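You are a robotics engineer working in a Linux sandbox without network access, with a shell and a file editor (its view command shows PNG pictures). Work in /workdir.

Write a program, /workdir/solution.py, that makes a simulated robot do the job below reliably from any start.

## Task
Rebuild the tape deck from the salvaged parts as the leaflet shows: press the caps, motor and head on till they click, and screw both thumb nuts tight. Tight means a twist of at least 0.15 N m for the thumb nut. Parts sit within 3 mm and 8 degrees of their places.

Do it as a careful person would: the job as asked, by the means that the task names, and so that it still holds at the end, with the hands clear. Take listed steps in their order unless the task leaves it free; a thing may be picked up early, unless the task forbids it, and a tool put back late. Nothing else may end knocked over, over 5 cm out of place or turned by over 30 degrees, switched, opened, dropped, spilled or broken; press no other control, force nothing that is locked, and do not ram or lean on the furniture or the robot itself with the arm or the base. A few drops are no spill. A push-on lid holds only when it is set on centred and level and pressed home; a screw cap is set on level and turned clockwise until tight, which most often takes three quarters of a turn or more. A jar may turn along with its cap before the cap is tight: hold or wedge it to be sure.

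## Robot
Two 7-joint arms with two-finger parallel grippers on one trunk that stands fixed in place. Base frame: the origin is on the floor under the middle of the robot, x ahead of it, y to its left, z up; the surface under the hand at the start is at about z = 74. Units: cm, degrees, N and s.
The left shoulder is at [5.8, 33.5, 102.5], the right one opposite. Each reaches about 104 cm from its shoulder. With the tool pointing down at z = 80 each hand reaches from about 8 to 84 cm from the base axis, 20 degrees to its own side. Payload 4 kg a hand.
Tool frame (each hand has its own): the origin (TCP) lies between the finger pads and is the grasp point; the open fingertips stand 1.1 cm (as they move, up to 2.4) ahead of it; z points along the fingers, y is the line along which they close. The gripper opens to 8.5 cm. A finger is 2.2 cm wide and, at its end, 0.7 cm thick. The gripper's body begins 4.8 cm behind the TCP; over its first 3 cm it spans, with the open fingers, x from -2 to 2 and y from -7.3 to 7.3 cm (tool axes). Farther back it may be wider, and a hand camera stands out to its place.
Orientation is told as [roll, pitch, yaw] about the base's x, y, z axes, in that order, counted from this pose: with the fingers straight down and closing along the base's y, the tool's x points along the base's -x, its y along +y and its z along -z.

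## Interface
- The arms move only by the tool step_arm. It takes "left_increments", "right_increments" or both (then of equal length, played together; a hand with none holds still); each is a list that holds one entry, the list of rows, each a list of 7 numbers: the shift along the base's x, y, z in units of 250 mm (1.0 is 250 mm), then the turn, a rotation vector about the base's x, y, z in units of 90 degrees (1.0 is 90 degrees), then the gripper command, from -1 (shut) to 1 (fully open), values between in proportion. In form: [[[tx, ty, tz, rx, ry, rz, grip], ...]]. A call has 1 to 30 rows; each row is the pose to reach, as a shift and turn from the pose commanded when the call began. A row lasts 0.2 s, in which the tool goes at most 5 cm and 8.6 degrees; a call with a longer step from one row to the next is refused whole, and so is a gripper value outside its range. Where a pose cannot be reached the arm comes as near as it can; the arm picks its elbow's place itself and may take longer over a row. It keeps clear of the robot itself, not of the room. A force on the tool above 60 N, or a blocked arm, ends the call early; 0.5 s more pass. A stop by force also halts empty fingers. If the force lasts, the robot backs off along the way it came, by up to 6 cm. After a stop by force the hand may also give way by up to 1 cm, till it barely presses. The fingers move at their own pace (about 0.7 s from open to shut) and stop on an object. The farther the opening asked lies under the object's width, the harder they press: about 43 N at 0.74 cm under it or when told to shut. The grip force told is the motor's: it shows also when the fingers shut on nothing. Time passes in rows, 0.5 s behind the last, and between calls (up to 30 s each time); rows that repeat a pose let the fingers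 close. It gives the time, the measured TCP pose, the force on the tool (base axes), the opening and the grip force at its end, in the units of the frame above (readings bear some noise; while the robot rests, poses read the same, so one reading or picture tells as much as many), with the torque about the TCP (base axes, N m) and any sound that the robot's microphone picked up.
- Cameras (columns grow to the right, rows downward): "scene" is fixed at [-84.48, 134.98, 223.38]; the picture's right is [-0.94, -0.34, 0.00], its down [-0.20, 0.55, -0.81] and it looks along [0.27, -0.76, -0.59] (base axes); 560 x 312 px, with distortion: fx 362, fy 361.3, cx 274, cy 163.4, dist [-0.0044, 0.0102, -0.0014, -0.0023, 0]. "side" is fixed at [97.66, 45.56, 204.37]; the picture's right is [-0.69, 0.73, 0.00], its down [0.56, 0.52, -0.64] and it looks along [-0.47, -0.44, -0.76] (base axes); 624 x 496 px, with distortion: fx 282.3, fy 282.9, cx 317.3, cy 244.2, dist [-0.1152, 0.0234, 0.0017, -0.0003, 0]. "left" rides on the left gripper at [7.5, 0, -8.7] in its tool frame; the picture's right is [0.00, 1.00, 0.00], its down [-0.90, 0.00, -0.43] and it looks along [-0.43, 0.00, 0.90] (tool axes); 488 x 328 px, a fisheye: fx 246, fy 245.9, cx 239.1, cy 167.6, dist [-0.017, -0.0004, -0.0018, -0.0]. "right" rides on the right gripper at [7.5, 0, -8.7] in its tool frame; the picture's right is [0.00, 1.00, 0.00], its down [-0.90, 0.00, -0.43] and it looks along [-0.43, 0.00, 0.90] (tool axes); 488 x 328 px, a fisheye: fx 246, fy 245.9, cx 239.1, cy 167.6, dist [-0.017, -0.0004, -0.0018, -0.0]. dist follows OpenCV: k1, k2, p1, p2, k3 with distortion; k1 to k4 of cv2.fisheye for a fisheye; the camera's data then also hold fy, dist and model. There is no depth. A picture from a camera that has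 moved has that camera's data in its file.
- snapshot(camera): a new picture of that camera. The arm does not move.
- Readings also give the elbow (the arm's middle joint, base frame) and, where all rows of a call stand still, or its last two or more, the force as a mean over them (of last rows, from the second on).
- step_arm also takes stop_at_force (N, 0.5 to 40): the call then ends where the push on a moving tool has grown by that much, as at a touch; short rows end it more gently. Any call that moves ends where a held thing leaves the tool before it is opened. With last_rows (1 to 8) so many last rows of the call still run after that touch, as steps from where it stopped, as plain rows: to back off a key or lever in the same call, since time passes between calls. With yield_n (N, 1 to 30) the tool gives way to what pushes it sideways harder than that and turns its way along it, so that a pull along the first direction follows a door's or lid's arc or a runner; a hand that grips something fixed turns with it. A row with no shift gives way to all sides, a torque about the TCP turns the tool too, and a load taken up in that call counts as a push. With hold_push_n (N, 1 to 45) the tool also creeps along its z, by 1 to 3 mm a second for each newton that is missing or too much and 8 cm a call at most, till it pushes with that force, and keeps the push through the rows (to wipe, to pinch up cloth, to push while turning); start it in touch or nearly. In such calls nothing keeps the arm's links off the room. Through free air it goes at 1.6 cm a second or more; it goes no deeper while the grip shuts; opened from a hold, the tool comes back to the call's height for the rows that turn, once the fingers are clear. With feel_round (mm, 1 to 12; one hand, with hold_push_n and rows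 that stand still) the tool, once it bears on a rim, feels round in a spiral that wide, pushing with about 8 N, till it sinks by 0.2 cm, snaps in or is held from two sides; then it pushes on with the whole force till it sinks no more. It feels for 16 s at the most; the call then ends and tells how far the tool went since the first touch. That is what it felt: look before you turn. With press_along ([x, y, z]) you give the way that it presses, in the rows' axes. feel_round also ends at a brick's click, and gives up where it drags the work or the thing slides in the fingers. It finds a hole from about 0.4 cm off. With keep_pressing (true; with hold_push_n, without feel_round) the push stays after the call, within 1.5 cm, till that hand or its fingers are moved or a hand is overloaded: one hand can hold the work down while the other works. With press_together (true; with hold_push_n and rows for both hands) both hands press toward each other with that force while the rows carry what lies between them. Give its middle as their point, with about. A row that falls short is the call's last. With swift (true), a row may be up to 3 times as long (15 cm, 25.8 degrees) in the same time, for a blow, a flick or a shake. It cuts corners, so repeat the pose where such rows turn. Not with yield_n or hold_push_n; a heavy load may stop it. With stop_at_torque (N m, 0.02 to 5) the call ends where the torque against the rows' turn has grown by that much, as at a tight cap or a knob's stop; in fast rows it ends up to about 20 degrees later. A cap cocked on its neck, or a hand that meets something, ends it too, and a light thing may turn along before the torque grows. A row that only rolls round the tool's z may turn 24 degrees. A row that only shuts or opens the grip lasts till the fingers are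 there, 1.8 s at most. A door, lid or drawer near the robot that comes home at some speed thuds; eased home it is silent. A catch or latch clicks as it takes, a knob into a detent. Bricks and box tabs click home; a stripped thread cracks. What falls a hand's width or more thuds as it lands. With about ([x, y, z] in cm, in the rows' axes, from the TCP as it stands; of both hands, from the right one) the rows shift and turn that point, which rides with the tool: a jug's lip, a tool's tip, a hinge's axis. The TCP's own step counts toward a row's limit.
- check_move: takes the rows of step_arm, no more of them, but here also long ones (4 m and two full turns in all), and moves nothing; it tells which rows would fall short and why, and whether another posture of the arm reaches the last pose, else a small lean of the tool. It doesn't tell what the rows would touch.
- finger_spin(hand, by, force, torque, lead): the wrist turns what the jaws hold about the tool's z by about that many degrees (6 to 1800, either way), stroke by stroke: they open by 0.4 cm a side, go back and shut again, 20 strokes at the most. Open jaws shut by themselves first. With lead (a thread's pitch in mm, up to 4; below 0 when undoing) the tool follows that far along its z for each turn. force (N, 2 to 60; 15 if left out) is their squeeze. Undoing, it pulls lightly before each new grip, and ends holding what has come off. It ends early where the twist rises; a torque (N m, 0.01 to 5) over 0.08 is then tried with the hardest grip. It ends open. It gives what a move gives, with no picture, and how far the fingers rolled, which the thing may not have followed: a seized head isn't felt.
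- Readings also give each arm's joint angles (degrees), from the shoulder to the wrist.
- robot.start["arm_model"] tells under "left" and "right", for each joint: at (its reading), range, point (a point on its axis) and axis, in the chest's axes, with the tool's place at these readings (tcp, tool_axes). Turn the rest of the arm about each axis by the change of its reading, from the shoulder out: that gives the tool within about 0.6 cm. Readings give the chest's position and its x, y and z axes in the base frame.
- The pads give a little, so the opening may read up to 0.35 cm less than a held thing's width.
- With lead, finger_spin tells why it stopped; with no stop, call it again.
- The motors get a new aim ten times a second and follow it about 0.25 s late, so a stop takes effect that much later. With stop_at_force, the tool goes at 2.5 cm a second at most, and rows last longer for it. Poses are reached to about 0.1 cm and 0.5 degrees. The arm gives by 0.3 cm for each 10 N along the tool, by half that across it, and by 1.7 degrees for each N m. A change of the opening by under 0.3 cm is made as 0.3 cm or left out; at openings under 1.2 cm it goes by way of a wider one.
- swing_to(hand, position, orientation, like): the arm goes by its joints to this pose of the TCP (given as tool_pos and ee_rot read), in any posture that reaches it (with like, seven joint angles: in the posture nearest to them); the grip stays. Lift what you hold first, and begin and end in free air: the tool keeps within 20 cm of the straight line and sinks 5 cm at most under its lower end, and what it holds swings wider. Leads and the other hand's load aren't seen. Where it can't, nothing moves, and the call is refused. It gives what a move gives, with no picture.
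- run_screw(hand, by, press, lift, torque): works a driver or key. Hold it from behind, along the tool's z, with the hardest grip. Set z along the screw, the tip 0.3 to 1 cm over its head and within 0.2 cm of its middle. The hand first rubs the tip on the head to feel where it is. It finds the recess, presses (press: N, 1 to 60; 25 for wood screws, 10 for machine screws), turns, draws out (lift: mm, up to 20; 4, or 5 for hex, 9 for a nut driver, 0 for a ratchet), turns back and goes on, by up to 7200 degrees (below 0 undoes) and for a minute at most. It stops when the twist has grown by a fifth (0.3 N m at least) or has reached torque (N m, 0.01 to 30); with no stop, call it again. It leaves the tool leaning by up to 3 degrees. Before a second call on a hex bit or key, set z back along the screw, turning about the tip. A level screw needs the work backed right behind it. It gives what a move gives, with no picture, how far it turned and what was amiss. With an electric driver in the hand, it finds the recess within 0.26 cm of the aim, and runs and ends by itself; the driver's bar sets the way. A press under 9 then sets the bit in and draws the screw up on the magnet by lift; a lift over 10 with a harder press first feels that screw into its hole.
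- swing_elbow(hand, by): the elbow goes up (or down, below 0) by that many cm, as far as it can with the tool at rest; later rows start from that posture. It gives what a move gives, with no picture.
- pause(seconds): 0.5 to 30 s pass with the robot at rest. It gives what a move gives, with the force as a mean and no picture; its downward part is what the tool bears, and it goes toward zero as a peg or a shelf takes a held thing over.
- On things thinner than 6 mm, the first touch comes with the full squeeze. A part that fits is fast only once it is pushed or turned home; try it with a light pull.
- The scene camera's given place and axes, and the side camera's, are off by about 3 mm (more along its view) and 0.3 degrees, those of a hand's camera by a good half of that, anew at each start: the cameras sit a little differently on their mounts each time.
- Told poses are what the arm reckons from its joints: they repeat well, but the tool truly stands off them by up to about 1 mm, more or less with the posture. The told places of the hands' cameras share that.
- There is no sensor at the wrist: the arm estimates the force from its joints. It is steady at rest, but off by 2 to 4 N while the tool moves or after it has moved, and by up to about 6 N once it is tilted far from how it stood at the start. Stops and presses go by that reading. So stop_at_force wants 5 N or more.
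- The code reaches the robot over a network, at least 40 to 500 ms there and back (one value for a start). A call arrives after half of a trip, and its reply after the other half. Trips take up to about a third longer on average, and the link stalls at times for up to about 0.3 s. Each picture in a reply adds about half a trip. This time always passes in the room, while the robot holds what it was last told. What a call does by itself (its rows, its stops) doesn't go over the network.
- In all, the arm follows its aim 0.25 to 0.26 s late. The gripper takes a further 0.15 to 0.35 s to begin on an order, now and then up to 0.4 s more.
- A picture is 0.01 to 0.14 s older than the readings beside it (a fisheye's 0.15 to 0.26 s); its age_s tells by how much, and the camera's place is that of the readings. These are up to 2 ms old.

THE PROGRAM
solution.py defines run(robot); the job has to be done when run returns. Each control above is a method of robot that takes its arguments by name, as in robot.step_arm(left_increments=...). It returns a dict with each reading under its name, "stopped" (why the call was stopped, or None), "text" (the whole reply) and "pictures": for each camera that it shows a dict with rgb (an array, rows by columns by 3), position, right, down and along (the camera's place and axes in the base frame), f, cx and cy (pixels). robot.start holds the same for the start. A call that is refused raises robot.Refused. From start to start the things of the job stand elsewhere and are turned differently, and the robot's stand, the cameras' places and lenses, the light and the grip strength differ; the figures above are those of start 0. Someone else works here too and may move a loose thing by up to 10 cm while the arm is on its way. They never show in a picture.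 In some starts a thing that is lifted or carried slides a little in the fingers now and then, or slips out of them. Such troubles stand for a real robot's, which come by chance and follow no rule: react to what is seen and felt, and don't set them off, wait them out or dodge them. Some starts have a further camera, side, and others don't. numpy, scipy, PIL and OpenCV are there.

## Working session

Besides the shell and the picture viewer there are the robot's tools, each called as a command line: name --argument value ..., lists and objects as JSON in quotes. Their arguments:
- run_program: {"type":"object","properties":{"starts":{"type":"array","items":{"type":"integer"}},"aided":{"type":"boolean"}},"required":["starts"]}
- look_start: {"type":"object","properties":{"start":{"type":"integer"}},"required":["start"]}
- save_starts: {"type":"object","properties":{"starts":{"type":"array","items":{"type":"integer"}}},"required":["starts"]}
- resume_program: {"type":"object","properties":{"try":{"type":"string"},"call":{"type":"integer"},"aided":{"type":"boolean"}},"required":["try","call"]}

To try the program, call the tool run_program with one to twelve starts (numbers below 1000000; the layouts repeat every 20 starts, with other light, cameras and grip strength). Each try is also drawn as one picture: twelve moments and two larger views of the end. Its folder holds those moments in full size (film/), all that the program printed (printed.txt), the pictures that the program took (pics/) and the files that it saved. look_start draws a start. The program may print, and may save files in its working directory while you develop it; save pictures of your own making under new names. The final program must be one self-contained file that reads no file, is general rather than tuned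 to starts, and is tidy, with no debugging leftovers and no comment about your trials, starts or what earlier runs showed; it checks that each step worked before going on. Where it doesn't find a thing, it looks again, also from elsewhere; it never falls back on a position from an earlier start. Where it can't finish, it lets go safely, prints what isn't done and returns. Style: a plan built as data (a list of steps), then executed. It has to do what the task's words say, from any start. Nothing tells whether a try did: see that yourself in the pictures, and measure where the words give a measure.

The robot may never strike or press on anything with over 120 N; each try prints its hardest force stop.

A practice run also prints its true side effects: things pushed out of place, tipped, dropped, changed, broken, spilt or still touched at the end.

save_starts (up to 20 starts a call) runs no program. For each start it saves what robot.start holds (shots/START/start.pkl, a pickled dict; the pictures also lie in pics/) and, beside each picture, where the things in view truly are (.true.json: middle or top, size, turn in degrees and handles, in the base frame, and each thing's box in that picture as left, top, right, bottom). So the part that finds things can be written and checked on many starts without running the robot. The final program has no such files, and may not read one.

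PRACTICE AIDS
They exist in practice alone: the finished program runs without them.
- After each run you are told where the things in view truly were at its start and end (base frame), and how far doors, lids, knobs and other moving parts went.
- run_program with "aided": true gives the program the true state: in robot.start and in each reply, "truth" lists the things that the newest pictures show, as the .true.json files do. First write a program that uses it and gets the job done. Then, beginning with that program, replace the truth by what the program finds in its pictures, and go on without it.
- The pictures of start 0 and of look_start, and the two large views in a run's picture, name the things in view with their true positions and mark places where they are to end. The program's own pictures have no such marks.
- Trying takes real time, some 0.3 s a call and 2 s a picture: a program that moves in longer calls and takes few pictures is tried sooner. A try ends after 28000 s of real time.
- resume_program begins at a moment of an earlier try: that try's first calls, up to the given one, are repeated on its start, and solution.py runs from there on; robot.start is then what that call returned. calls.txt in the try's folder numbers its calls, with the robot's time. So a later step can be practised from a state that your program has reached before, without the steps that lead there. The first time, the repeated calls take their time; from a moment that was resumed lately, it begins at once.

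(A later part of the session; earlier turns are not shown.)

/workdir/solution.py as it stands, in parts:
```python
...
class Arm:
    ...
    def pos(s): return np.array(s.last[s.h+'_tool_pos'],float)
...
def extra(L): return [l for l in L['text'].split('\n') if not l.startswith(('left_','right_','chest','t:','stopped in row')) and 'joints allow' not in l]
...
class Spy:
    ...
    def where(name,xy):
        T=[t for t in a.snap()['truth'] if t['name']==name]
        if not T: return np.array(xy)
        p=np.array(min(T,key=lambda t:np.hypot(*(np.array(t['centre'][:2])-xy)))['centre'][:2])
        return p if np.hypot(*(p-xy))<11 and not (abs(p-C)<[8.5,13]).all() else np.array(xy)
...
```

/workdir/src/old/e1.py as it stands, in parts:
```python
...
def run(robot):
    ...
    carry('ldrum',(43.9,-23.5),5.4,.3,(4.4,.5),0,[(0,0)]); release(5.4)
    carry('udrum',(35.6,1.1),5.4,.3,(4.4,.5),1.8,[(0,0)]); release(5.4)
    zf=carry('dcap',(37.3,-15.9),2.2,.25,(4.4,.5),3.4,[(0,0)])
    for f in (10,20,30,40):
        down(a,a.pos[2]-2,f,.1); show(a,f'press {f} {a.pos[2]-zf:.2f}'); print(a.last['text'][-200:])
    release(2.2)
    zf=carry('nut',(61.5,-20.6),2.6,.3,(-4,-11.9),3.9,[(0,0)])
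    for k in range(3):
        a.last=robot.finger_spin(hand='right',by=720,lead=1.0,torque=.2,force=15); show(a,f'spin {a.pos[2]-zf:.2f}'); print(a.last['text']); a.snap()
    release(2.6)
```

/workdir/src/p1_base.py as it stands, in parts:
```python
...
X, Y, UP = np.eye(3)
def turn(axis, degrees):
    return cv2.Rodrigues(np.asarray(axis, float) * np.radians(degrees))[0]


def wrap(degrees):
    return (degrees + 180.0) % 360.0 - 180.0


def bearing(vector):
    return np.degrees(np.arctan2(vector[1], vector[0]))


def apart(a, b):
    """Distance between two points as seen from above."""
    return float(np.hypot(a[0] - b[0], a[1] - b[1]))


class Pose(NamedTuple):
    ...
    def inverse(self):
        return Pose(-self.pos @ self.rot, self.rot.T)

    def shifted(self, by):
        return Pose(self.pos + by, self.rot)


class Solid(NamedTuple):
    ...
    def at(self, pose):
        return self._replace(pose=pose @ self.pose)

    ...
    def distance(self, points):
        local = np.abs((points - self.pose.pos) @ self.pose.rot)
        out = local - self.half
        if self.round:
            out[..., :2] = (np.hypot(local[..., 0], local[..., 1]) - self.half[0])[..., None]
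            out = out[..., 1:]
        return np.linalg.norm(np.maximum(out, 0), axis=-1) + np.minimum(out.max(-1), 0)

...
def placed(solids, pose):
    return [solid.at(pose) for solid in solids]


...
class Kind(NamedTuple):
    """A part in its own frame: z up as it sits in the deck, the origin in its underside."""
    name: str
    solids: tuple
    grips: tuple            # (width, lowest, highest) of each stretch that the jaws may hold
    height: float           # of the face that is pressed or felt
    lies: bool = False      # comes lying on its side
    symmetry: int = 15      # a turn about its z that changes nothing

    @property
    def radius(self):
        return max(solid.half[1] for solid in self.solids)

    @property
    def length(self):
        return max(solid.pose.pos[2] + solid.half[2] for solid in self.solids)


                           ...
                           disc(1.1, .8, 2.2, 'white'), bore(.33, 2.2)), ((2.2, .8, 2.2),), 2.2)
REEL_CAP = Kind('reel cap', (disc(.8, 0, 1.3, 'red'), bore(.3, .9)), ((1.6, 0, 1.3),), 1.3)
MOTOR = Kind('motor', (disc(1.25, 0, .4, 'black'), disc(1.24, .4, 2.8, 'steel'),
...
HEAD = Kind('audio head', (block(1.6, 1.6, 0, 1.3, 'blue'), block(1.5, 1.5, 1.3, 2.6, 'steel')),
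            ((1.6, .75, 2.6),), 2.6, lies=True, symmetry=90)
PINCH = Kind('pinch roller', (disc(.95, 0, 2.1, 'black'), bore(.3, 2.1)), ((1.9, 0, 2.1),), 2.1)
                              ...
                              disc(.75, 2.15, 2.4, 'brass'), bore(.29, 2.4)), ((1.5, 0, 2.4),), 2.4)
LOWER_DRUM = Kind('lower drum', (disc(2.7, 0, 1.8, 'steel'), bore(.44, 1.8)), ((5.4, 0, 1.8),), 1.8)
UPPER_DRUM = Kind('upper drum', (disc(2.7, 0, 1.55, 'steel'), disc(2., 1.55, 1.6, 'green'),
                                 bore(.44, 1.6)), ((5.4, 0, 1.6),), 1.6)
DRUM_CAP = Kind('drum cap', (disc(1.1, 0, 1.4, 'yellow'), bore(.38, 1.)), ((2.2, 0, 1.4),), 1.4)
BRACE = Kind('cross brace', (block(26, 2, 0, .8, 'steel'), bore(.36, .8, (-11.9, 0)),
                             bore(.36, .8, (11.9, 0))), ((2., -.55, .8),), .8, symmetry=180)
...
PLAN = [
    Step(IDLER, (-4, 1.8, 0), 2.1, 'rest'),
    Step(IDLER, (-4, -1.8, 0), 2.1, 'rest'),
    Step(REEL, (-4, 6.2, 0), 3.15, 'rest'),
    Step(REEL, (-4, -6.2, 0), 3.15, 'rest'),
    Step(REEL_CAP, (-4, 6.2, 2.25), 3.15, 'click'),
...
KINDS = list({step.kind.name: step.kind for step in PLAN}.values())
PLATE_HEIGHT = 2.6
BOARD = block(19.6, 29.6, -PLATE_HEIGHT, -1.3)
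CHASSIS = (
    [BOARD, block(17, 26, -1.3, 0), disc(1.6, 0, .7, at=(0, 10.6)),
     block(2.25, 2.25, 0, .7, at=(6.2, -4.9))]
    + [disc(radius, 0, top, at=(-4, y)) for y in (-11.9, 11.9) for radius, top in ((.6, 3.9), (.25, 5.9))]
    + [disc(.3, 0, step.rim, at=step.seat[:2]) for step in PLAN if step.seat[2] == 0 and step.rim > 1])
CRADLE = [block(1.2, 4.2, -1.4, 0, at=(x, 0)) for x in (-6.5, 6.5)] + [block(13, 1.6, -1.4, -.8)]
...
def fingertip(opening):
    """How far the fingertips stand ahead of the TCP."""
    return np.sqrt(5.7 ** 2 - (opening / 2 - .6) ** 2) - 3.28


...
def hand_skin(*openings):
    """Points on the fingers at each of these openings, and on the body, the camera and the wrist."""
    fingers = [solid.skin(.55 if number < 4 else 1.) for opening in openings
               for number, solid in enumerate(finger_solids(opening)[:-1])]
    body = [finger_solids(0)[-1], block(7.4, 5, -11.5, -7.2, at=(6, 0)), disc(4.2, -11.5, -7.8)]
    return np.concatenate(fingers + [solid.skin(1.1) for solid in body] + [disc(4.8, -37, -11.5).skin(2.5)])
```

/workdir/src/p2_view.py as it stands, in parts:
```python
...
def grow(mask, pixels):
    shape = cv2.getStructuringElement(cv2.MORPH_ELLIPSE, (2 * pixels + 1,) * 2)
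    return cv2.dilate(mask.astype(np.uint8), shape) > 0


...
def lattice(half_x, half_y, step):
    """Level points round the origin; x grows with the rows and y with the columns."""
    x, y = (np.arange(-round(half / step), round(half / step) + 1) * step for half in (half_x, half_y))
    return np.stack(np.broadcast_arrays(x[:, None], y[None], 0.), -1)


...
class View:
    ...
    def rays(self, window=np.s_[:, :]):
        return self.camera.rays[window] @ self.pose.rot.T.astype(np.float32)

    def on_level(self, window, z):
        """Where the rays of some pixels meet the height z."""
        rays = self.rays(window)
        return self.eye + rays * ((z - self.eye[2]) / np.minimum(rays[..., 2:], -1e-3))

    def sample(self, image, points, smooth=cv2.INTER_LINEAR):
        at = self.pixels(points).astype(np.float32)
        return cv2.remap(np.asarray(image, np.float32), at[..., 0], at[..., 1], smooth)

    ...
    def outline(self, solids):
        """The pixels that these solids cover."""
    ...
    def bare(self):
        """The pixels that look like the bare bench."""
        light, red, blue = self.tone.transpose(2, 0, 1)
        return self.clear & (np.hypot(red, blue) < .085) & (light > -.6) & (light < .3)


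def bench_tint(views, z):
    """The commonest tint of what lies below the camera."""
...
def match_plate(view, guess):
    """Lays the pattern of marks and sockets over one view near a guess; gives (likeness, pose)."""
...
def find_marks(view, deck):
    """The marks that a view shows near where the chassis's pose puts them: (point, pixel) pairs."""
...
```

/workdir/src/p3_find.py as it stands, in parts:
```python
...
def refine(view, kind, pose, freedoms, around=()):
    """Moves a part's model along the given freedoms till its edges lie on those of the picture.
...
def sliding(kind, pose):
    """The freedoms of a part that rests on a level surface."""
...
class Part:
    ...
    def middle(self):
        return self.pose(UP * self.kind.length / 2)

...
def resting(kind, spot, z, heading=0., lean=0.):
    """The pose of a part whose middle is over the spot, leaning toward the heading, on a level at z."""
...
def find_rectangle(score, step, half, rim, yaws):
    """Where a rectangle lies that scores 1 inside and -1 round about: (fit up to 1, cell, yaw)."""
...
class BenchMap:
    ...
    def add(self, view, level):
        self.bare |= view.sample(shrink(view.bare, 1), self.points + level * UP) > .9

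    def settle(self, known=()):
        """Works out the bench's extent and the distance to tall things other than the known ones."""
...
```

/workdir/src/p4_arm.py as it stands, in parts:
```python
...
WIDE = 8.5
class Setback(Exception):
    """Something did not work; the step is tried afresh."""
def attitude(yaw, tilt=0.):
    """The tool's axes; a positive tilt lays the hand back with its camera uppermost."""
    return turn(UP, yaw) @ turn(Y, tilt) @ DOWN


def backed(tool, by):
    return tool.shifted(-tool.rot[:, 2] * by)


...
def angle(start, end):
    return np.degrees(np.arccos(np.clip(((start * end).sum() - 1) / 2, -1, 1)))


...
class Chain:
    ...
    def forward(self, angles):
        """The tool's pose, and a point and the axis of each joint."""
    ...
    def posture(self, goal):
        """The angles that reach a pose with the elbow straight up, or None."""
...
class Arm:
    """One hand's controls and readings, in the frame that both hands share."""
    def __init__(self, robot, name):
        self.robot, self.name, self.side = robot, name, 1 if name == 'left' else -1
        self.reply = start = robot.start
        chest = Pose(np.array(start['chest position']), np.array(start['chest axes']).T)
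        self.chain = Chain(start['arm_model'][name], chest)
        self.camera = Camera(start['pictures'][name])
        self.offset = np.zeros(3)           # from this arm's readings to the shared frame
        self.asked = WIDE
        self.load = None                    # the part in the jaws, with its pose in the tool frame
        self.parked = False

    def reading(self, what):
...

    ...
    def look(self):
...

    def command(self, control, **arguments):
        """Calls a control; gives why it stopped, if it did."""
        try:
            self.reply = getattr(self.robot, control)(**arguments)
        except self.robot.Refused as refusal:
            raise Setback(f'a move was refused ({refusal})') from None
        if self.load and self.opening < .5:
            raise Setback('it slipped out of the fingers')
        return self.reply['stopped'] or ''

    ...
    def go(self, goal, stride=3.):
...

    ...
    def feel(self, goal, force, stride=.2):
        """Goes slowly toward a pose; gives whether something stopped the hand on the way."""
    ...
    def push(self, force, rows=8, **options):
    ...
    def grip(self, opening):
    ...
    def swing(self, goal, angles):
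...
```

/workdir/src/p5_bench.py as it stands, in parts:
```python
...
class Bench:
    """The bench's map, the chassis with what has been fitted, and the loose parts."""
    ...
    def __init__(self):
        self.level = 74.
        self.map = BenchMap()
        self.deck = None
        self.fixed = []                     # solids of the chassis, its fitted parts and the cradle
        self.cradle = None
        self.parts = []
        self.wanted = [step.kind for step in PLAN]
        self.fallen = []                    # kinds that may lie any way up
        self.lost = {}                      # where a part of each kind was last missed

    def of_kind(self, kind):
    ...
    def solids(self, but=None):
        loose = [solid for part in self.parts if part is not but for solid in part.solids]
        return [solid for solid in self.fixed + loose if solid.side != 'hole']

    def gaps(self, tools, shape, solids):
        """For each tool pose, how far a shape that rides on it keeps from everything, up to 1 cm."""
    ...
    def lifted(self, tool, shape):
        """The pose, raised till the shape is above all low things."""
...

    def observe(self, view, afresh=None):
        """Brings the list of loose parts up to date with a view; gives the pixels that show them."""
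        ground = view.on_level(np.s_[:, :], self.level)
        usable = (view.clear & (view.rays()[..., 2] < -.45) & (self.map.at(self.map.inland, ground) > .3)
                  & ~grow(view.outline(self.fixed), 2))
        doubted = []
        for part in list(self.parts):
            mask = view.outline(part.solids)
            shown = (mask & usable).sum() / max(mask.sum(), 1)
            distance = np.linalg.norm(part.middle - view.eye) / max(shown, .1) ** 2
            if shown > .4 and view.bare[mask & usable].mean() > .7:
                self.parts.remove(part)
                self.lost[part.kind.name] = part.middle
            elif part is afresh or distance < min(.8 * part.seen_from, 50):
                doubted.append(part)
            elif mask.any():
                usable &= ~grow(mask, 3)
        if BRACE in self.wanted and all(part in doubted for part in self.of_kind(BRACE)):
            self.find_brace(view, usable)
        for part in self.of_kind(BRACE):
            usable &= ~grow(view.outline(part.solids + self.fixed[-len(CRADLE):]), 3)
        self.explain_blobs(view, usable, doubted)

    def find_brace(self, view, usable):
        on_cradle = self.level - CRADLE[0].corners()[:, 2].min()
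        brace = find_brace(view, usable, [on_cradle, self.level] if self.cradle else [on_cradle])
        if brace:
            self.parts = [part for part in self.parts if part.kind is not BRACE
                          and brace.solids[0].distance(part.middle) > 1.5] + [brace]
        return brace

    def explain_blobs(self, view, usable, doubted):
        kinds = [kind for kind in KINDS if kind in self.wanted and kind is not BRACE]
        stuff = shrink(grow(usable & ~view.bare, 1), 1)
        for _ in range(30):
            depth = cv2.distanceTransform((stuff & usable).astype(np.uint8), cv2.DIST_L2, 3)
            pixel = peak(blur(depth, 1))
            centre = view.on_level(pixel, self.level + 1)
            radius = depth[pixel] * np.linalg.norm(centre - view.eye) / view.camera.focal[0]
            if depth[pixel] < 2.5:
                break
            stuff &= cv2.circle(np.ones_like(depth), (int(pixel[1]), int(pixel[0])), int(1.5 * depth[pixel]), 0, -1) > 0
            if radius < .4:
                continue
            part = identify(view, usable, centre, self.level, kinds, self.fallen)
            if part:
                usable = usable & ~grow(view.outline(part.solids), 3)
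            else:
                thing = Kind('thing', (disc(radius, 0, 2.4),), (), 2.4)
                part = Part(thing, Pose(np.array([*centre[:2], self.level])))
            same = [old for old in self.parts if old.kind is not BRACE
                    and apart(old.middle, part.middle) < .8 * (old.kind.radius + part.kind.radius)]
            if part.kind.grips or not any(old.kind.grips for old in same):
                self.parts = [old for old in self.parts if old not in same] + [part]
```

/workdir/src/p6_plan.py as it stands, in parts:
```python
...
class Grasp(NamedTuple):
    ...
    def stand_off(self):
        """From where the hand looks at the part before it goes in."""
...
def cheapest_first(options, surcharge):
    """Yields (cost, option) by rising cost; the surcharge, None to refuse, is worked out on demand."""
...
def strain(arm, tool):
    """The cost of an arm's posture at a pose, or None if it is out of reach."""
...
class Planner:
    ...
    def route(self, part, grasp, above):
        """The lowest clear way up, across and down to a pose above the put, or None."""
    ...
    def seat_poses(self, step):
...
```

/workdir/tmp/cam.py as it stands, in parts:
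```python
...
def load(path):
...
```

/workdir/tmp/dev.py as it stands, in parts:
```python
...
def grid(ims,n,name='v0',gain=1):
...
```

```bash
cd /workdir && python3 - <<'E'
p='/workdir/src/p1_base.py'; s=open(p).read()
s=s.replace("""    symmetry: int = 15      # a turn about its z that changes nothing
""","""    symmetry: int = 15      # a turn about its z that changes nothing
    straddle: float = .95   # the opening at which the fingertips press it, clear of its pin
""")
s=s.replace("((1.6, 0, 1.3),), 1.3)","((1.6, 0, 1.3),), 1.3, straddle=0)")
s=s.replace("((2.2, 0, 1.4),), 1.4)","((2.2, 0, 1.4),), 1.4, straddle=0)")
s=s.replace("lies=True, symmetry=90)","lies=True, symmetry=90, straddle=0)")
s=s.replace("((5.4, 0, 1.8),), 1.8)","((5.4, 0, 1.8),), 1.8, straddle=1.6)")
s=s.replace("((5.4, 0, 1.6),), 1.6)","((5.4, 0, 1.6),), 1.6, straddle=1.6)")
open(p,'w').write(s)
p='/workdir/src/p4_arm.py'; s=open(p).read()
s=s.replace("""        self.parked = False
""","""        self.parked = self.clicked = False
""")
s=s.replace("""        if self.load and self.opening < .5:""","""        self.clicked |= any(sound in str(self.reply.get('heard')) for sound in ('snap', 'click'))
        if self.load and self.opening < .5:""")
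open(p,'w').write(s)
E
cat > src/p7_hands.py <<'E'


# ---------------------------------------------------------------- moving about and looking

class Rover:
    """Takes the empty hands about, one at a time, and finds things with their cameras."""
    OVERVIEW = ((50, 2), (50, 28), (66, 40), (50, 52))                      # x and y on a hand's side
    ROUND_DECK = ((90, 0, 9), (90, 0, -1), (0, 4, 6), (180, -4, 6), (-90, 0, 1), (-90, 0, -9))   # yaw, x, y

    def __init__(self, arms, bench):
        self.arms, self.bench = arms, bench

    def travel(self, arm, goal, opening=WIDE):
        for other in self.arms:
            if other is not arm and not other.parked:
                self.park(other)
        arm.parked = False
        self.cross(arm, goal, opening)

    def park(self, arm):
        self.cross(arm, Pose(np.array([36., arm.side * 47, 108.]), attitude(arm.side * 90)), WIDE)
        arm.parked = True

    def cross(self, arm, goal, opening):
        """Up into clear air, across by the joints, and down again."""
        bench, chain, shape = self.bench, arm.chain, hand_skin(arm.asked, opening)
        start, end, solids = bench.lifted(arm.tool, shape), bench.lifted(goal, shape), bench.solids()
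        if start.pos[2] > arm.tool.pos[2] + .3:
            arm.go(start)
        arm.grip(opening)
        needed = min(.9, *bench.gaps([start, end], shape, solids)) - .1
        home = Pose(np.array([36., arm.side * 24, 108.]), attitude(arm.side * 90))
        halfway = Pose((start.pos + end.pos) / 2 + 7 * UP, end.rot)
        ups = [pose.shifted(UP * max(104 - pose.pos[2], 0)) for pose in (start, end)]
        for stops in ([end], [halfway, end], [home, end], [ups[0], home, end], [home, ups[1], end],
                      [ups[0], home, ups[1], end]):
            postures = [chain.posture(stop) for stop in stops]
            if any(angles is None for angles in postures):
                continue
            sweep = [chain.forward(angles)[0] for a, b in zip([arm.angles] + postures, postures)
                     for angles in np.linspace(a, b, int(np.abs((b - a) * (4, 4, 4, 4, 3, 3, 1)).max() / 12) + 2)]
            if (bench.gaps(sweep[1:-1] or [end], shape, solids).min() > needed
                    and min(tool(shape)[:, 2].min() for tool in sweep) > bench.level + bench.LOW - 1.5):
                for stop, angles in zip(stops, postures):
                    arm.swing(stop, angles)
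                return arm.go(goal)
        raise Setback('no clear way leads there')

    def is_free(self, arm, tool):
        shape = hand_skin(WIDE)
        return (strain(arm, tool) is not None and strain(arm, self.bench.lifted(tool, shape)) is not None
                and self.bench.gaps([tool], shape, self.bench.solids())[0] > .8)

    def look_at(self, point, height, yaws=range(0, 360, 30), afresh=None):
        """Looks at a point from about this height, or as nearly so as a hand can; gives the view."""
        options = []
        for arm, yaw, tilt, aside in product(self.arms, yaws, (0, 25), lattice(10, 10, 5).reshape(-1, 3)):
            rot = attitude(yaw, tilt)
            tool = Pose(point + aside - rot @ (.3 * (height - 6), 0, height), rot)
            effort = .3 if arm.parked else angle(arm.tool.rot, rot) / 500
            options.append((effort + tilt / 25 + np.linalg.norm(aside) / 6, (arm, tool)))
        for _, (arm, tool) in cheapest_first(options, lambda way: strain(*way) if self.is_free(*way) else None):
            self.travel(arm, tool)
            view = arm.look()
            self.bench.observe(view, afresh)
            return view
        return None

    def get_bearings(self):
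        """Maps the bench from above, finds the chassis, calibrates both hands and lists the parts."""
        bench, views = self.bench, {}
        for arm in self.arms:
            views[arm] = [arm.view(arm.robot.start['pictures'][arm.name])]
        for arm in self.arms:
            for x, y in self.OVERVIEW:
                self.travel(arm, Pose(np.array([x, arm.side * y, 104.]), attitude(arm.side * 90)))
                views[arm].append(arm.look())
            arm.camera.tint = bench_tint(views[arm], bench.level)
        every = [view for arm in self.arms for view in views[arm]]
        for view in every:
            bench.map.add(view, bench.level)
        bench.deck = find_deck(bench.map, every, bench.level)
        if bench.deck is None:
            raise Setback('the chassis was not found')
        bench.map.settle([BOARD.at(bench.deck)])
        decks = {arm: self.calibrate(arm, views[arm]) for arm in reversed(self.arms)}
        bench.deck = Pose(np.mean([deck.pos for deck in decks.values()], axis=0),
                          Rotation.from_matrix([deck.rot for deck in decks.values()]).mean().as_matrix())
        for arm, deck in decks.items():
            arm.offset = bench.deck.pos - deck.pos
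        bench.level = bench.deck.pos[2] - PLATE_HEIGHT
        bench.fixed = placed(CHASSIS, bench.deck)
        for view in sorted(every, key=lambda view: -view.eye[1]):
            bench.observe(view)

    def calibrate(self, arm, overviews):
        """Looks at the plate from all round and touches it; gives the chassis's pose as this arm has it."""
        deck, views = self.bench.deck, []
        for yaw, x, y in self.ROUND_DECK:
            tool = Pose(deck([x, arm.side * y, 10]), deck.rot @ attitude(arm.side * yaw))
            if self.is_free(arm, tool):
                self.travel(arm, tool)
                views.append(arm.look())
        sightings = [(view, find_marks(view, match_plate(view, deck)[1])) for view in views + overviews]
        deck = calibrate(sightings, deck, .5)
        if deck is None:
            raise Setback('the marks on the plate were not found')
        touch = Pose(deck([-7, 0, fingertip(0)]), deck.rot @ attitude(arm.side * 90))
        self.travel(arm, touch.shifted(1.5 * UP), 0)
        if not arm.feel(touch.shifted(-1.2 * UP), 6, .1):
            raise Setback('the plate was not felt')
        deck = deck.shifted(UP * (arm.tool.pos[2] - touch.pos[2]))
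        return calibrate(sightings, deck, .01) or deck

    def hunt(self, kind):
        """Yields (point, height) to look at for a missing kind, the likeliest first."""
        bench = self.bench
        if kind.name in bench.lost:
            for aside in ((0, 0), (0, 9), (0, -9), (-9, 0), (9, 0)):
                yield np.array([*bench.lost[kind.name][:2] + aside, bench.level]), 17
        for part in sorted(bench.parts, key=lambda part: apart(part.middle, bench.deck.pos)):
            surplus = len(bench.of_kind(part.kind)) > bench.wanted.count(part.kind)
            if surplus and part in bench.parts and part.seen_from > 22 and apart(part.middle, bench.deck.pos) < 60:
                yield part.middle, 8
        for y, x in product((14, 28, 42, 0, -14, -28, -42, -56), (-14, 4, 22)):
            point = np.array([*bench.deck([x, y, 0])[:2], bench.level])
            if bench.map.at(bench.map.inland, point) > 0:
                yield point, 17

    def find(self, kind):
        """The loose parts of a kind; looks for one if none is known."""
        for point, height in self.hunt(kind):
            if self.bench.of_kind(kind):
                break
            self.look_at(point, height)
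        return self.bench.of_kind(kind)
E
cat > src/p8_work.py <<'E'


# ---------------------------------------------------------------- doing the steps

class Fitter:
    ATTEMPTS = 10
    TWIST = .25         # N m to which a nut is tightened

    def __init__(self, robot):
        self.arms = [Arm(robot, 'left'), Arm(robot, 'right')]
        self.bench = Bench()
        self.rover = Rover(self.arms, self.bench)
        self.planner = Planner(self.arms, self.bench)
        self.hop = None

    def fit(self, step):
        """Does one step, starting afresh after a setback; gives whether it is done."""
        for _ in range(self.ATTEMPTS):
            try:
                hop = self.fetch(step)
                arm = hop.grasp.arm
                for pose in hop.route:
                    arm.go(pose)
                if not hop.final:
                    self.set_down(arm, hop.put)
                    continue
                self.seat(arm, step, hop.put)
                if step.finish == 'screw':
                    self.screw(arm, step)
                self.release(arm)
                self.press(arm, step)
                self.bench.wanted.remove(step.kind)
                self.bench.fixed = placed(step.kind.solids, self.planner.seat_poses(step)[0]) + self.bench.fixed
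                return True
            except Setback as setback:
                print(f'{step.kind.name}: {setback}')
                self.recover()
        return False

    def inspect(self, view, part):
        """The part as a close view shows it."""
        near = [other for other in self.bench.of_kind(part.kind) if apart(other.middle, part.middle) < 2.5]
        if view is None or not near:
            raise Setback('it is not where it was')
        part = min(near, key=lambda other: apart(other.middle, part.middle))
        part.pose = refine(view, part.kind, part.pose, sliding(part.kind, part.pose), self.bench.solids(but=part))
        part.seen_from = 0
        return part

    def fetch(self, step):
        """Looks closely at a part for the step and takes hold of it; gives the way that it is to go."""
        seat = self.planner.seat_poses(step)[0].pos
        parts = sorted(self.rover.find(step.kind), key=lambda part: apart(part.middle, seat))
        if not parts:
            raise Setback('it was not found')
        part, looked = parts[0], None
        if part.kind is BRACE:
            across = bearing(part.pose.rot[:, 0]) + np.array([-90, 90])
            part = self.inspect(self.rover.look_at(part.middle, 11, across, part), part)
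        for _ in range(4):
            self.hop = self.planner.next_hop(part, step)
            if self.hop is None:
                raise Setback('no hand can take it')
            grasp, arm = self.hop.grasp, self.hop.grasp.arm
            if (arm is looked and np.linalg.norm(arm.tool.pos - grasp.stand_off.pos) < 2.5
                    and angle(arm.tool.rot, grasp.tool.rot) < 32):
                break
            self.rover.travel(arm, grasp.stand_off, grasp.opening)
            looked = arm
            if part.kind is not BRACE:
                view = arm.look()
                self.bench.observe(view, part)
                part = self.inspect(view, part)
        else:
            raise Setback('it would not stay put')
        self.pick(part, grasp)
        return self.hop

    def pick(self, part, grasp):
        arm = grasp.arm
        arm.grip(grasp.opening)
        arm.go(grasp.stand_off)
        if arm.feel(grasp.tool, 9, .5):
            raise Setback('the fingers met something on their way in')
        arm.grip(0)
        if not -.4 < arm.opening - grasp.width < .25:
            raise Setback('the fingers did not close on it')
        self.bench.parts.remove(part)
        held = Pose(arm.tool.inverse()(part.pose.pos) * (1, 0, 1), grasp.tool.rot.T @ part.pose.rot)
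        arm.load = Part(part.kind, held)
        self.planned = grasp.tool.inverse() @ part.pose
        self.before = arm.look()

    def release(self, arm):
        arm.load = None
        arm.grip(max(arm.opening, self.hop.grasp.width + RELEASE))

    def set_down(self, arm, put):
        arm.go(put.shifted(UP))
        arm.look()
        arm.feel(put, 8, .15)
        kind, pose = arm.load.kind, arm.tool @ arm.load.pose
        self.release(arm)
        heading = bearing(pose.rot[:, 1]) - 90
        self.bench.parts.append(Part(kind, resting(kind, pose(UP * kind.length / 2), self.bench.level, heading)))
        arm.go(backed(arm.tool, 4), 1.5)

    def seat(self, arm, step, put):
        """Lowers the held part on to its pin or into its socket."""
        entry = step.rim - step.seat[2]
        put = put @ self.planned @ arm.load.pose.inverse()
        arm.settle(put.shifted(UP * (entry + .5)))
        view = arm.look()
        force = 20 if step.kind.radius > 2.6 else 8 if step.finish == 'screw' else 12
        arm.clicked = False
        arm.feel(put.shifted(-.4 * UP), force)
        LOG('seat', step, arm, view, self, put)
        if arm.tool.pos[2] - put.pos[2] > entry - .25:
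            arm.push(10, 3, feel_round=4)
            print('FELT', arm.reply['text'][-400:])
            arm.feel(Pose(np.array([*arm.tool.pos[:2], put.pos[2] - .4]), arm.tool.rot), force)
            LOG('seat2', step, arm, view, self, put)
        if arm.tool.pos[2] - put.pos[2] > entry - .25:
            raise Setback('it did not go on')

    def screw(self, arm, step):
        arm.load = None
        for _ in range(8):
            stopped = arm.command('finger_spin', hand=arm.name, by=1440, force=15, torque=self.TWIST, lead=1.)
            print('SPIN', stopped, arm.tool.pos, arm.reply['text'][-300:])
            arm.asked = arm.opening
            if 'torque asked for' in stopped:
                return
        raise Setback('it did not get tight')

    def press(self, arm, step):
        """Presses the seated part with the fingertips and checks by touch that it is home."""
        kind = step.kind
        top = self.bench.deck(step.seat) + UP * (kind.height + fingertip(kind.straddle))
        home = Pose(top, attitude(bearing(arm.tool.rot[:, 1]) - 90))
        arm.go(arm.tool.shifted(UP * (top[2] + 1.2 - arm.tool.pos[2])), 1.5)
        arm.grip(kind.straddle)
        arm.go(home.shifted(1.2 * UP))
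        if not arm.feel(home.shifted(-.5 * UP), 7, .12):
            raise Setback('it is not on its seat')
        LOG('touch', step, arm, None, self, home)
        for force in (20, 32, 45):
            if arm.clicked if step.finish == 'click' else arm.tool.pos[2] - top[2] < .15:
                break
            arm.push(force)
            LOG(f'press{force}', step, arm, None, self, home)
        if arm.tool.pos[2] - top[2] > .2:
            raise Setback('it does not go home')

    def recover(self):
        """Gets the hands empty and out into clear air."""
        for arm in self.arms:
            if arm.parked:
                continue
            if arm.load and arm.opening < .5:
                self.bench.lost[arm.load.kind.name] = arm.tool.pos
                self.bench.fallen.append(arm.load.kind)
                arm.load = None
            if arm.load:
                arm.go(arm.tool.shifted(UP * max(self.hop.route[-1].pos[2] - arm.tool.pos[2], 0)))
                for pose in reversed(self.hop.route):
                    arm.go(pose)
                self.set_down(arm, self.hop.grasp.tool)
            elif arm.tool.pos[2] < self.bench.level + self.bench.LOW:
                if self.hop and arm.asked == 0 and arm.opening > .5:
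                    arm.grip(arm.opening + RELEASE)
                arm.go(backed(arm.tool, 3), 1.5)


def run(robot):
    fitter, left = Fitter(robot), list(PLAN)
    try:
        fitter.rover.get_bearings()
        while left and fitter.fit(left[0]):
            left.pop(0)
        for arm in fitter.arms:
            if not arm.parked:
                fitter.rover.park(arm)
    except Setback as setback:
        print(f'Stopped: {setback}')
    print('Not done: ' + ', '.join(step.kind.name for step in left) if left else 'The tape deck is rebuilt.')
E
python3 - <<'E'
p='/workdir/src/p3_find.py'; s=open(p).read()
s+='''

def find_deck(bench_map, views, level):
    """The chassis's pose: a gap in the bare bench of its board's size, with the plate's marks in it."""
    score = np.where(bench_map.bare, -1., 1.)[::2, ::2]
    for _ in range(3):
        _, cell, yaw = find_rectangle(score, 2 * bench_map.STEP, BOARD.half[:2], 3, range(0, 180, 4))
        guess = Pose(bench_map.points[::2, ::2][cell] + (level + PLATE_HEIGHT) * UP, turn(UP, yaw))
        likeness, deck = max((match_plate(view, guess) for view in views), key=lambda pair: pair[0])
        if likeness > .35:
            return deck
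        score[BOARD.at(guess).distance(bench_map.points[::2, ::2] + (level + .5) * UP) < 0] = -1
    return None
'''
open(p,'w').write(s)
p='/workdir/src/p5_bench.py'; s=open(p).read()
s=s.replace("""        for part in self.of_kind(BRACE):
            usable &= ~grow(view.outline(part.solids + self.fixed[-len(CRADLE):]), 3)
""","""        for part in self.of_kind(BRACE):
            usable &= ~grow(view.outline(part.solids + self.cradle), 3)
""")
s=s.replace("""                          and brace.solids[0].distance(part.middle) > 1.5] + [brace]
        return brace
""","""                          and brace.solids[0].distance(part.middle) > 1.5] + [brace]
            if not self.cradle or apart(brace.middle, self.cradle[-1].pose.pos) < 1.5:
                self.cradle = placed(CRADLE, brace.pose)
""")
s=s.replace("self.cradle = None","self.cradle = []").replace("chassis, its fitted parts and the cradle","chassis and its fitted parts")
s=s.replace("for solid in self.fixed + loose if","for solid in self.fixed + self.cradle + loose if").replace("view.outline(self.fixed), 2","view.outline(self.fixed + self.cradle), 2")
s=s.replace('''"""Brings the list of loose parts up to date with a view; gives the pixels that show them."""''','''"""Brings the list of loose parts up to date with a view."""''')
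open(p,'w').write(s)
E
cat > src/devtail.py <<'E'


# ======== DEV ONLY
import pickle, time, traceback
np.set_printoptions(precision=2, suppress=True, linewidth=170)
REC = dict(calls=[], notes=[])
class Spy:
    def __init__(s, r): s.r = r; s.start = r.start; s.Refused = r.Refused; REC['start'] = r.start
    def __getattr__(s, k):
        def f(**kw):
            try: L = getattr(s.r, k)(**kw)
            except s.r.Refused as e:
                print('   REFUSED', len(REC['calls']), k, e); raise
            REC['calls'].append((k, kw, L))
            if k != 'snapshot':
                e = [l[:200] for l in L['text'].split('\n') if not l.startswith(('left_', 'right_', 'chest', 't:', 'stopped in row', 'stops so far', 'heard: snap')) and 'joints allow' not in l]
                if k != 'finger_spin' and (e or L['stopped'] and 'as much as was asked' not in L['stopped']): print('   #', len(REC['calls']), k, L['stopped'], e)
            return L
        return f
def LOG(tag, step, arm, view, F, goal):
    line = f"{len(REC['calls'])} {step.kind.name} {arm.name[0]} {tag} d={arm.tool.pos-goal.pos} F={arm.reading('force')} {'snap' if arm.clicked else ''}"
    REC['notes'].append(dict(line=line, tag=tag, step=PLAN.index(step), n=len(REC['calls']), arm=arm.name, tool=tuple(arm.tool), goal=tuple(goal), held=arm.load and tuple(arm.load.pose)))
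    open('trace.txt', 'a').write(line + '\n')
_init = Fitter.__init__
def init(self, robot):
    _init(self, robot); REC['F'] = self
Fitter.__init__ = init
_hop = Planner.next_hop
def next_hop(self, part, step):
    t = time.process_time(); h = _hop(self, part, step)
    def ang(T): yaw = bearing(T.rot[:, 1]) - 90; z = turn(UP, -yaw) @ T.rot[:, 2]; return round(wrap(yaw)), round(np.degrees(np.arctan2(-z[0], -z[2])))
    open('trace.txt', 'a').write(f"{len(REC['calls'])} plan {part.kind.name} at {part.middle} lean {part.lean:.0f}: " + (f"{h.grasp.arm.name} {'final' if h.final else 'stage'} pick {ang(h.grasp.tool)} held {h.grasp.tool.inverse()(part.pose.pos)} open {h.grasp.opening:.1f} put {ang(h.put)} {h.put.pos} cruise {h.route[0].pos[2]:.1f}" if h else 'NONE') + f" {time.process_time()-t:.1f}s\n")
    return h
Planner.next_hop = next_hop
_run = run
def run(robot):
    t = time.time()
    try: _run(Spy(robot))
    except Exception: traceback.print_exc()
    F = REC.pop('F'); B = F.bench
    REC.update(deck=B.deck and tuple(B.deck), level=B.level, cams={a.name: (a.camera.mount, a.camera.tint, a.offset) for a in F.arms},
               parts=[(p.kind.name, p.middle, p.seen_from) for p in B.parts], room=B.map.room.astype(np.float16), inland=B.map.inland.astype(np.float16))
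    pickle.dump(REC, open('rec.pkl', 'wb'))
    print('calls', len(REC['calls']), 'pics', sum(c[0] == 'snapshot' for c in REC['calls']), 'cpu', round(time.process_time()), 'real', round(time.time() - t))
E
cat > build.sh <<'E'
#!/bin/sh
# build.sh [dev [extra.py]]
cd /workdir
if [ "$1" = dev ]; then cat src/p[0-9]_*.py src/devtail.py $2 > solution.py; else cat src/p[0-9]_*.py > solution.py; fi
python3 -c "import ast;ast.parse(open('solution.py').read())" && wc -l solution.py
E
chmod +x build.sh
cat > src/x_survey.py <<'E'
def _run(robot):
    F = Fitter(robot); F.rover.get_bearings(); B = F.bench
    print(B.deck.pos, bearing(B.deck.rot[:, 0]), [(a.offset, a.camera.mount) for a in F.arms])
    for k in KINDS:
        if len(B.of_kind(k)) != B.wanted.count(k): print('COUNT', k.name, [(p.middle, round(p.seen_from)) for p in B.of_kind(k)])
    print('things', [(p.middle[:2], round(p.kind.radius, 1)) for p in B.parts if not p.kind.grips])
E
./build.sh dev src/x_survey.py
```

```text
1598 solution.py
```

run_program --starts '[0]' --aided true

```text
start 0: the program ran to its end; ended at 154 s after 73 calls; force stops 0; side effects: none; picture: runs/012_start0/film.png
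truly, at the start (base frame, cm): reel table middle [75.7, 16.1, 75.1], turned -100.0 degrees; idler gear middle [46.5, 18.4, 75.0], turned -99.0 degrees; guide roller middle [46.6, -17.0, 75.2], turned 2.0 degrees; reel table middle [55.1, 45.6, 75.1], turned 100.0 degrees; idler gear middle [51.8, 33.3, 75.0], turned 48.0 degrees; guide roller middle [44.1, -26.2, 75.2], turned 83.0 degrees; cam gear middle [53.1, 24.2, 75.0], turned 92.0 degrees; capstan flywheel middle [59.0, -27.9, 75.1], turned -60.0 degrees; pinch roller middle [56.9, -38.0, 75.0], turned -31.0 degrees; lower drum middle [48.4, 0.5, 74.9], turned 85.0 degrees; upper drum middle [75.8, -21.1, 74.8], turned -11.0 degrees; cross brace middle [72.5, 34.0, 75.8], turned -90.0 degrees; loading motor middle [66.7, 40.2, 75.2], turned 113.0 degrees; audio head middle [44.6, -8.7, 74.8], turned -3.0 degrees; drum cap middle [48.4, 10.2, 74.7], turned -37.0 degrees; reel cap middle [45.9, 48.2, 74.6], turned -59.0 degrees
truly, at the end (base frame, cm): reel table middle [75.7, 16.1, 75.1], turned -100.0 degrees; idler gear middle [46.5, 18.4, 75.0], turned -99.0 degrees; guide roller middle [46.6, -17.0, 75.2], turned 2.0 degrees; reel table middle [55.1, 45.6, 75.1], turned 100.0 degrees; idler gear middle [51.8, 33.3, 75.0], turned 48.0 degrees; guide roller middle [44.1, -26.2, 75.2], turned 83.0 degrees; cam gear middle [53.1, 24.2, 75.0], turned 92.0 degrees; capstan flywheel middle [59.0, -27.9, 75.1], turned -60.0 degrees; pinch roller middle [56.9, -38.0, 75.0], turned -31.0 degrees; lower drum middle [48.4, 0.5, 74.9], turned 85.0 degrees; upper drum middle [75.8, -21.1, 74.8], turned -11.0 degrees; cross brace middle [72.5, 34.0, 75.8], turned -90.0 degrees; loading motor middle [66.7, 40.2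, 75.2], turned 113.0 degrees; audio head middle [44.6, -8.7, 74.8], turned -3.0 degrees; drum cap middle [48.4, 10.2, 74.7], turned -37.0 degrees; thumb nut middle [46.1, -42.1, 74.7], turned 6.0 degrees
[62.14  5.12 76.6 ] 0.02043926159959878 [(array([ 0.05, -0.09,  0.01]), array([ 0.01, -0.05, -0.28,  0.09, -0.05, -0.19])), (array([-0.05,  0.09, -0.01]), array([ 0.26,  0.12, -0.07, -0.18, -0.12,  0.  ]))]
COUNT motor [(array([66.73, 40.6 , 75.25]), 42), (array([72.6 , 34.56, 75.25]), 45), (array([72.8 , 45.23, 75.25]), 44), (array([72.68, 31.01, 75.25]), 75), (array([72.79, 24.19, 75.25]), 63)]
COUNT cam gear [(array([53.12, 24.38, 75.05]), 41), (array([72.79, 27.48, 75.05]), 39)]
COUNT lower drum [(array([72.47, 40.36, 74.9 ]), 44), (array([48.39,  0.68, 74.9 ]), 45), (array([91.06, 15.51, 74.9 ]), 158)]
COUNT cross brace []
things [(array([73.29, 36.69]), np.float64(0.5)), (array([97.36, 17.86]), np.float64(2.8)), (array([82.08, 13.87]), np.float64(0.6)), (array([112.08, -55.43]), np.float64(1.3)), (array([110.6 , -59.98]), np.float64(1.2)), (array([108.36, -56.69]), np.float64(0.9)), (array([ 84.33, -27.47]), np.float64(0.6))]
calls 73 pics 19 cpu 13 real 96
```

```bash
cd /workdir/tmp && cat >> dev.py <<'E'

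class Rec:
    """Replay helper: views of a recorded run with the final calibration."""
    def __init__(s,run):
        s.dir=glob.glob(f'/workdir/runs/{run}*')[0]; s.R=R=pickle.load(open(s.dir+'/rec.pkl','rb'))
        class Rb: start=R['start']
        s.arms={h:Arm(Rb,h) for h in ('left','right')}
        for h,a in s.arms.items(): a.camera.mount,a.camera.tint,a.offset=R['cams'][h]
        s.deck=Pose(*R['deck']); s.level=R['level']; s.views={}
        for h,a in s.arms.items(): v=a.view(R['start']['pictures'][h]); v.h=h; v.truth=R['start'].get('truth'); s.views[-1-(h=='left')]=v
        for n,(k,kw,L) in enumerate(R['calls'],1):
            if k=='snapshot':
                h=kw['camera']; v=s.arms[h].view(L['pictures'][h]); v.h=h; v.truth=L.get('truth'); s.views[n]=v
            elif 'left_tool_pos' in L:
                for a in s.arms.values(): a.reply=L
    def bench(s):
        B=Bench(); B.level=s.level; B.deck=s.deck; B.fixed=placed(CHASSIS,s.deck); B.map.room=s.R['room'].astype(np.float32); B.map.inland=s.R['inland'].astype(np.float32); return B
E
cat > v.py <<'E'
from dev import *
r=Rec('012'); B=r.bench(); ims=[]
for n,v in list(r.views.items())[:10]:
    ground=v.on_level(np.s_[:,:],74)
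    usable=(v.clear&(v.rays()[...,2]<-.45)&(B.map.at(B.map.inland,ground)>.3)&~grow(v.outline(B.fixed),2))
    score=np.where(v.bare,-1.,1.)*usable
    pts=lattice(36,36,.3)+(*v.tool.pos[:2],76.2); S=v.sample(score,pts)
    fit,cell,yaw=find_rectangle(S,.3,BRACE.solids[0].half[:2],1.3,range(0,180,2)); print(n,v.tool.pos,fit,pts[cell],yaw)
    im=v.rgb.copy(); im[~usable]*=.4; im[usable&~v.bare]=(255,0,255); ims.append(im[::-1,::-1])
m=np.zeros(B.map.SHAPE+(3,)); m[B.map.inland>0]=(90,150,90); m[B.map.room==0]=(200,50,50); ims.append(cv2.resize(m[::-1,::-1],(488,328)))
grid(ims,3)
E
python3 v.py
```

```text
-2 [ 50.35  20.49 105.7 ] 0.48221967 [72.25 33.99 76.2 ] 92
-1 [ 41.31 -19.98 111.83] 0.25775307 [54.81 -9.18 76.2 ] 178
5 [ 50.02   1.92 104.01] 0.3110275 [52.42 22.62 76.2 ] 92
8 [ 50.1   27.91 104.  ] 0.73675007 [72.3  34.21 76.2 ] 90
11 [ 66.05  39.83 104.09] 0.80065304 [72.65 34.13 76.2 ] 90
14 [ 50.    51.85 104.02] 0.48360282 [72.2  34.45 76.2 ] 88
19 [ 50.    -1.95 104.05] 0.25184253 [81.5   1.05 76.2 ] 92
22 [ 49.96 -27.83 104.  ] 0.23602678 [ 38.86 -29.33  76.2 ] 90
25 [ 66.   -39.89 104.  ] 0.23946933 [ 64.5  -22.19  76.2 ] 176
28 [ 50.02 -51.87 103.99] 0.2311957 [ 38.92 -57.87  76.2 ] 90
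```

View /workdir/tmp/v0.png

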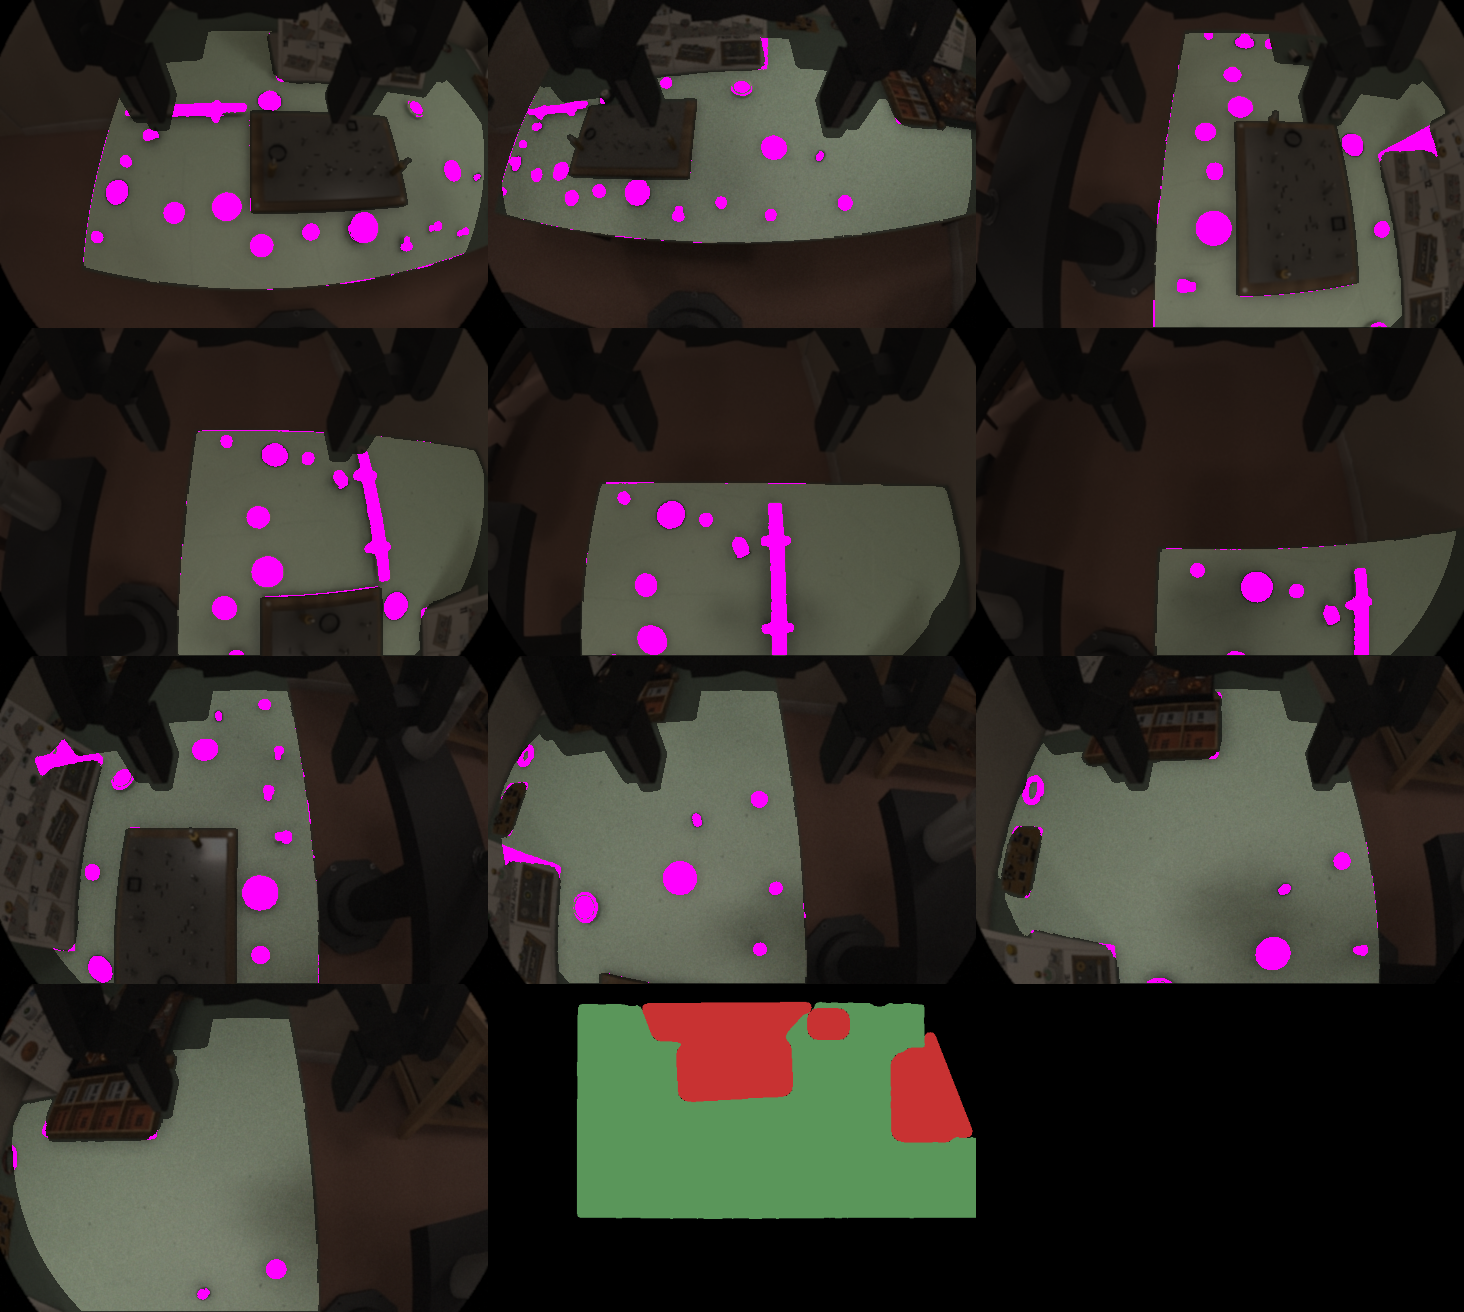

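```bash
cd /workdir && python3 - <<'E'
p='/workdir/src/p5_bench.py'; s=open(p).read()
a=s.index("    def observe(self"); b=s.index("    def find_brace")
s=s[:a]+'''    def open_ground(self, view):
        """The pixels of a view that look down on the bench, past the chassis and all tall things."""
        every = np.s_[:, :]
        usable = view.clear & (view.rays()[..., 2] < -.45) & ~grow(view.outline(self.fixed), 2)
        for height in np.arange(4, min(self.TALL, view.eye[2] - self.level), 4):
            usable &= self.map.at(self.map.room, view.on_level(every, self.level + height)) > 0
        return usable & (self.map.at(self.map.inland, view.on_level(every, self.level)) > .3)

    def observe(self, view, afresh=None):
        """Brings the list of loose parts up to date with a view."""
        usable, trusted = self.open_ground(view), []
        for part in list(self.parts):
            mask = view.outline(part.solids)
            shown = (mask & usable).sum() / max(mask.sum(), 1)
            distance = np.linalg.norm(part.middle - view.eye) / max(shown, .1) ** 2
            if shown > .4 and view.bare[mask & usable].mean() > .7:
                self.parts.remove(part)
                self.lost[part.kind.name] = part.middle
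            elif part is not afresh and distance > min(.8 * part.seen_from, 50):
                trusted.append(part)
        if BRACE in self.wanted and not any(part.kind is BRACE for part in trusted):
            self.find_brace(view, usable)
        known = [solid for part in trusted + self.of_kind(BRACE) if part in self.parts for solid in part.solids]
        self.explain_blobs(view, usable & ~grow(view.outline(known + self.cradle), 3))

'''+s[b:]
s=s.replace("def explain_blobs(self, view, usable, doubted):","def explain_blobs(self, view, usable):")
open(p,'w').write(s)
E
./build.sh dev src/x_survey.py
```

```text
1600 solution.py
```

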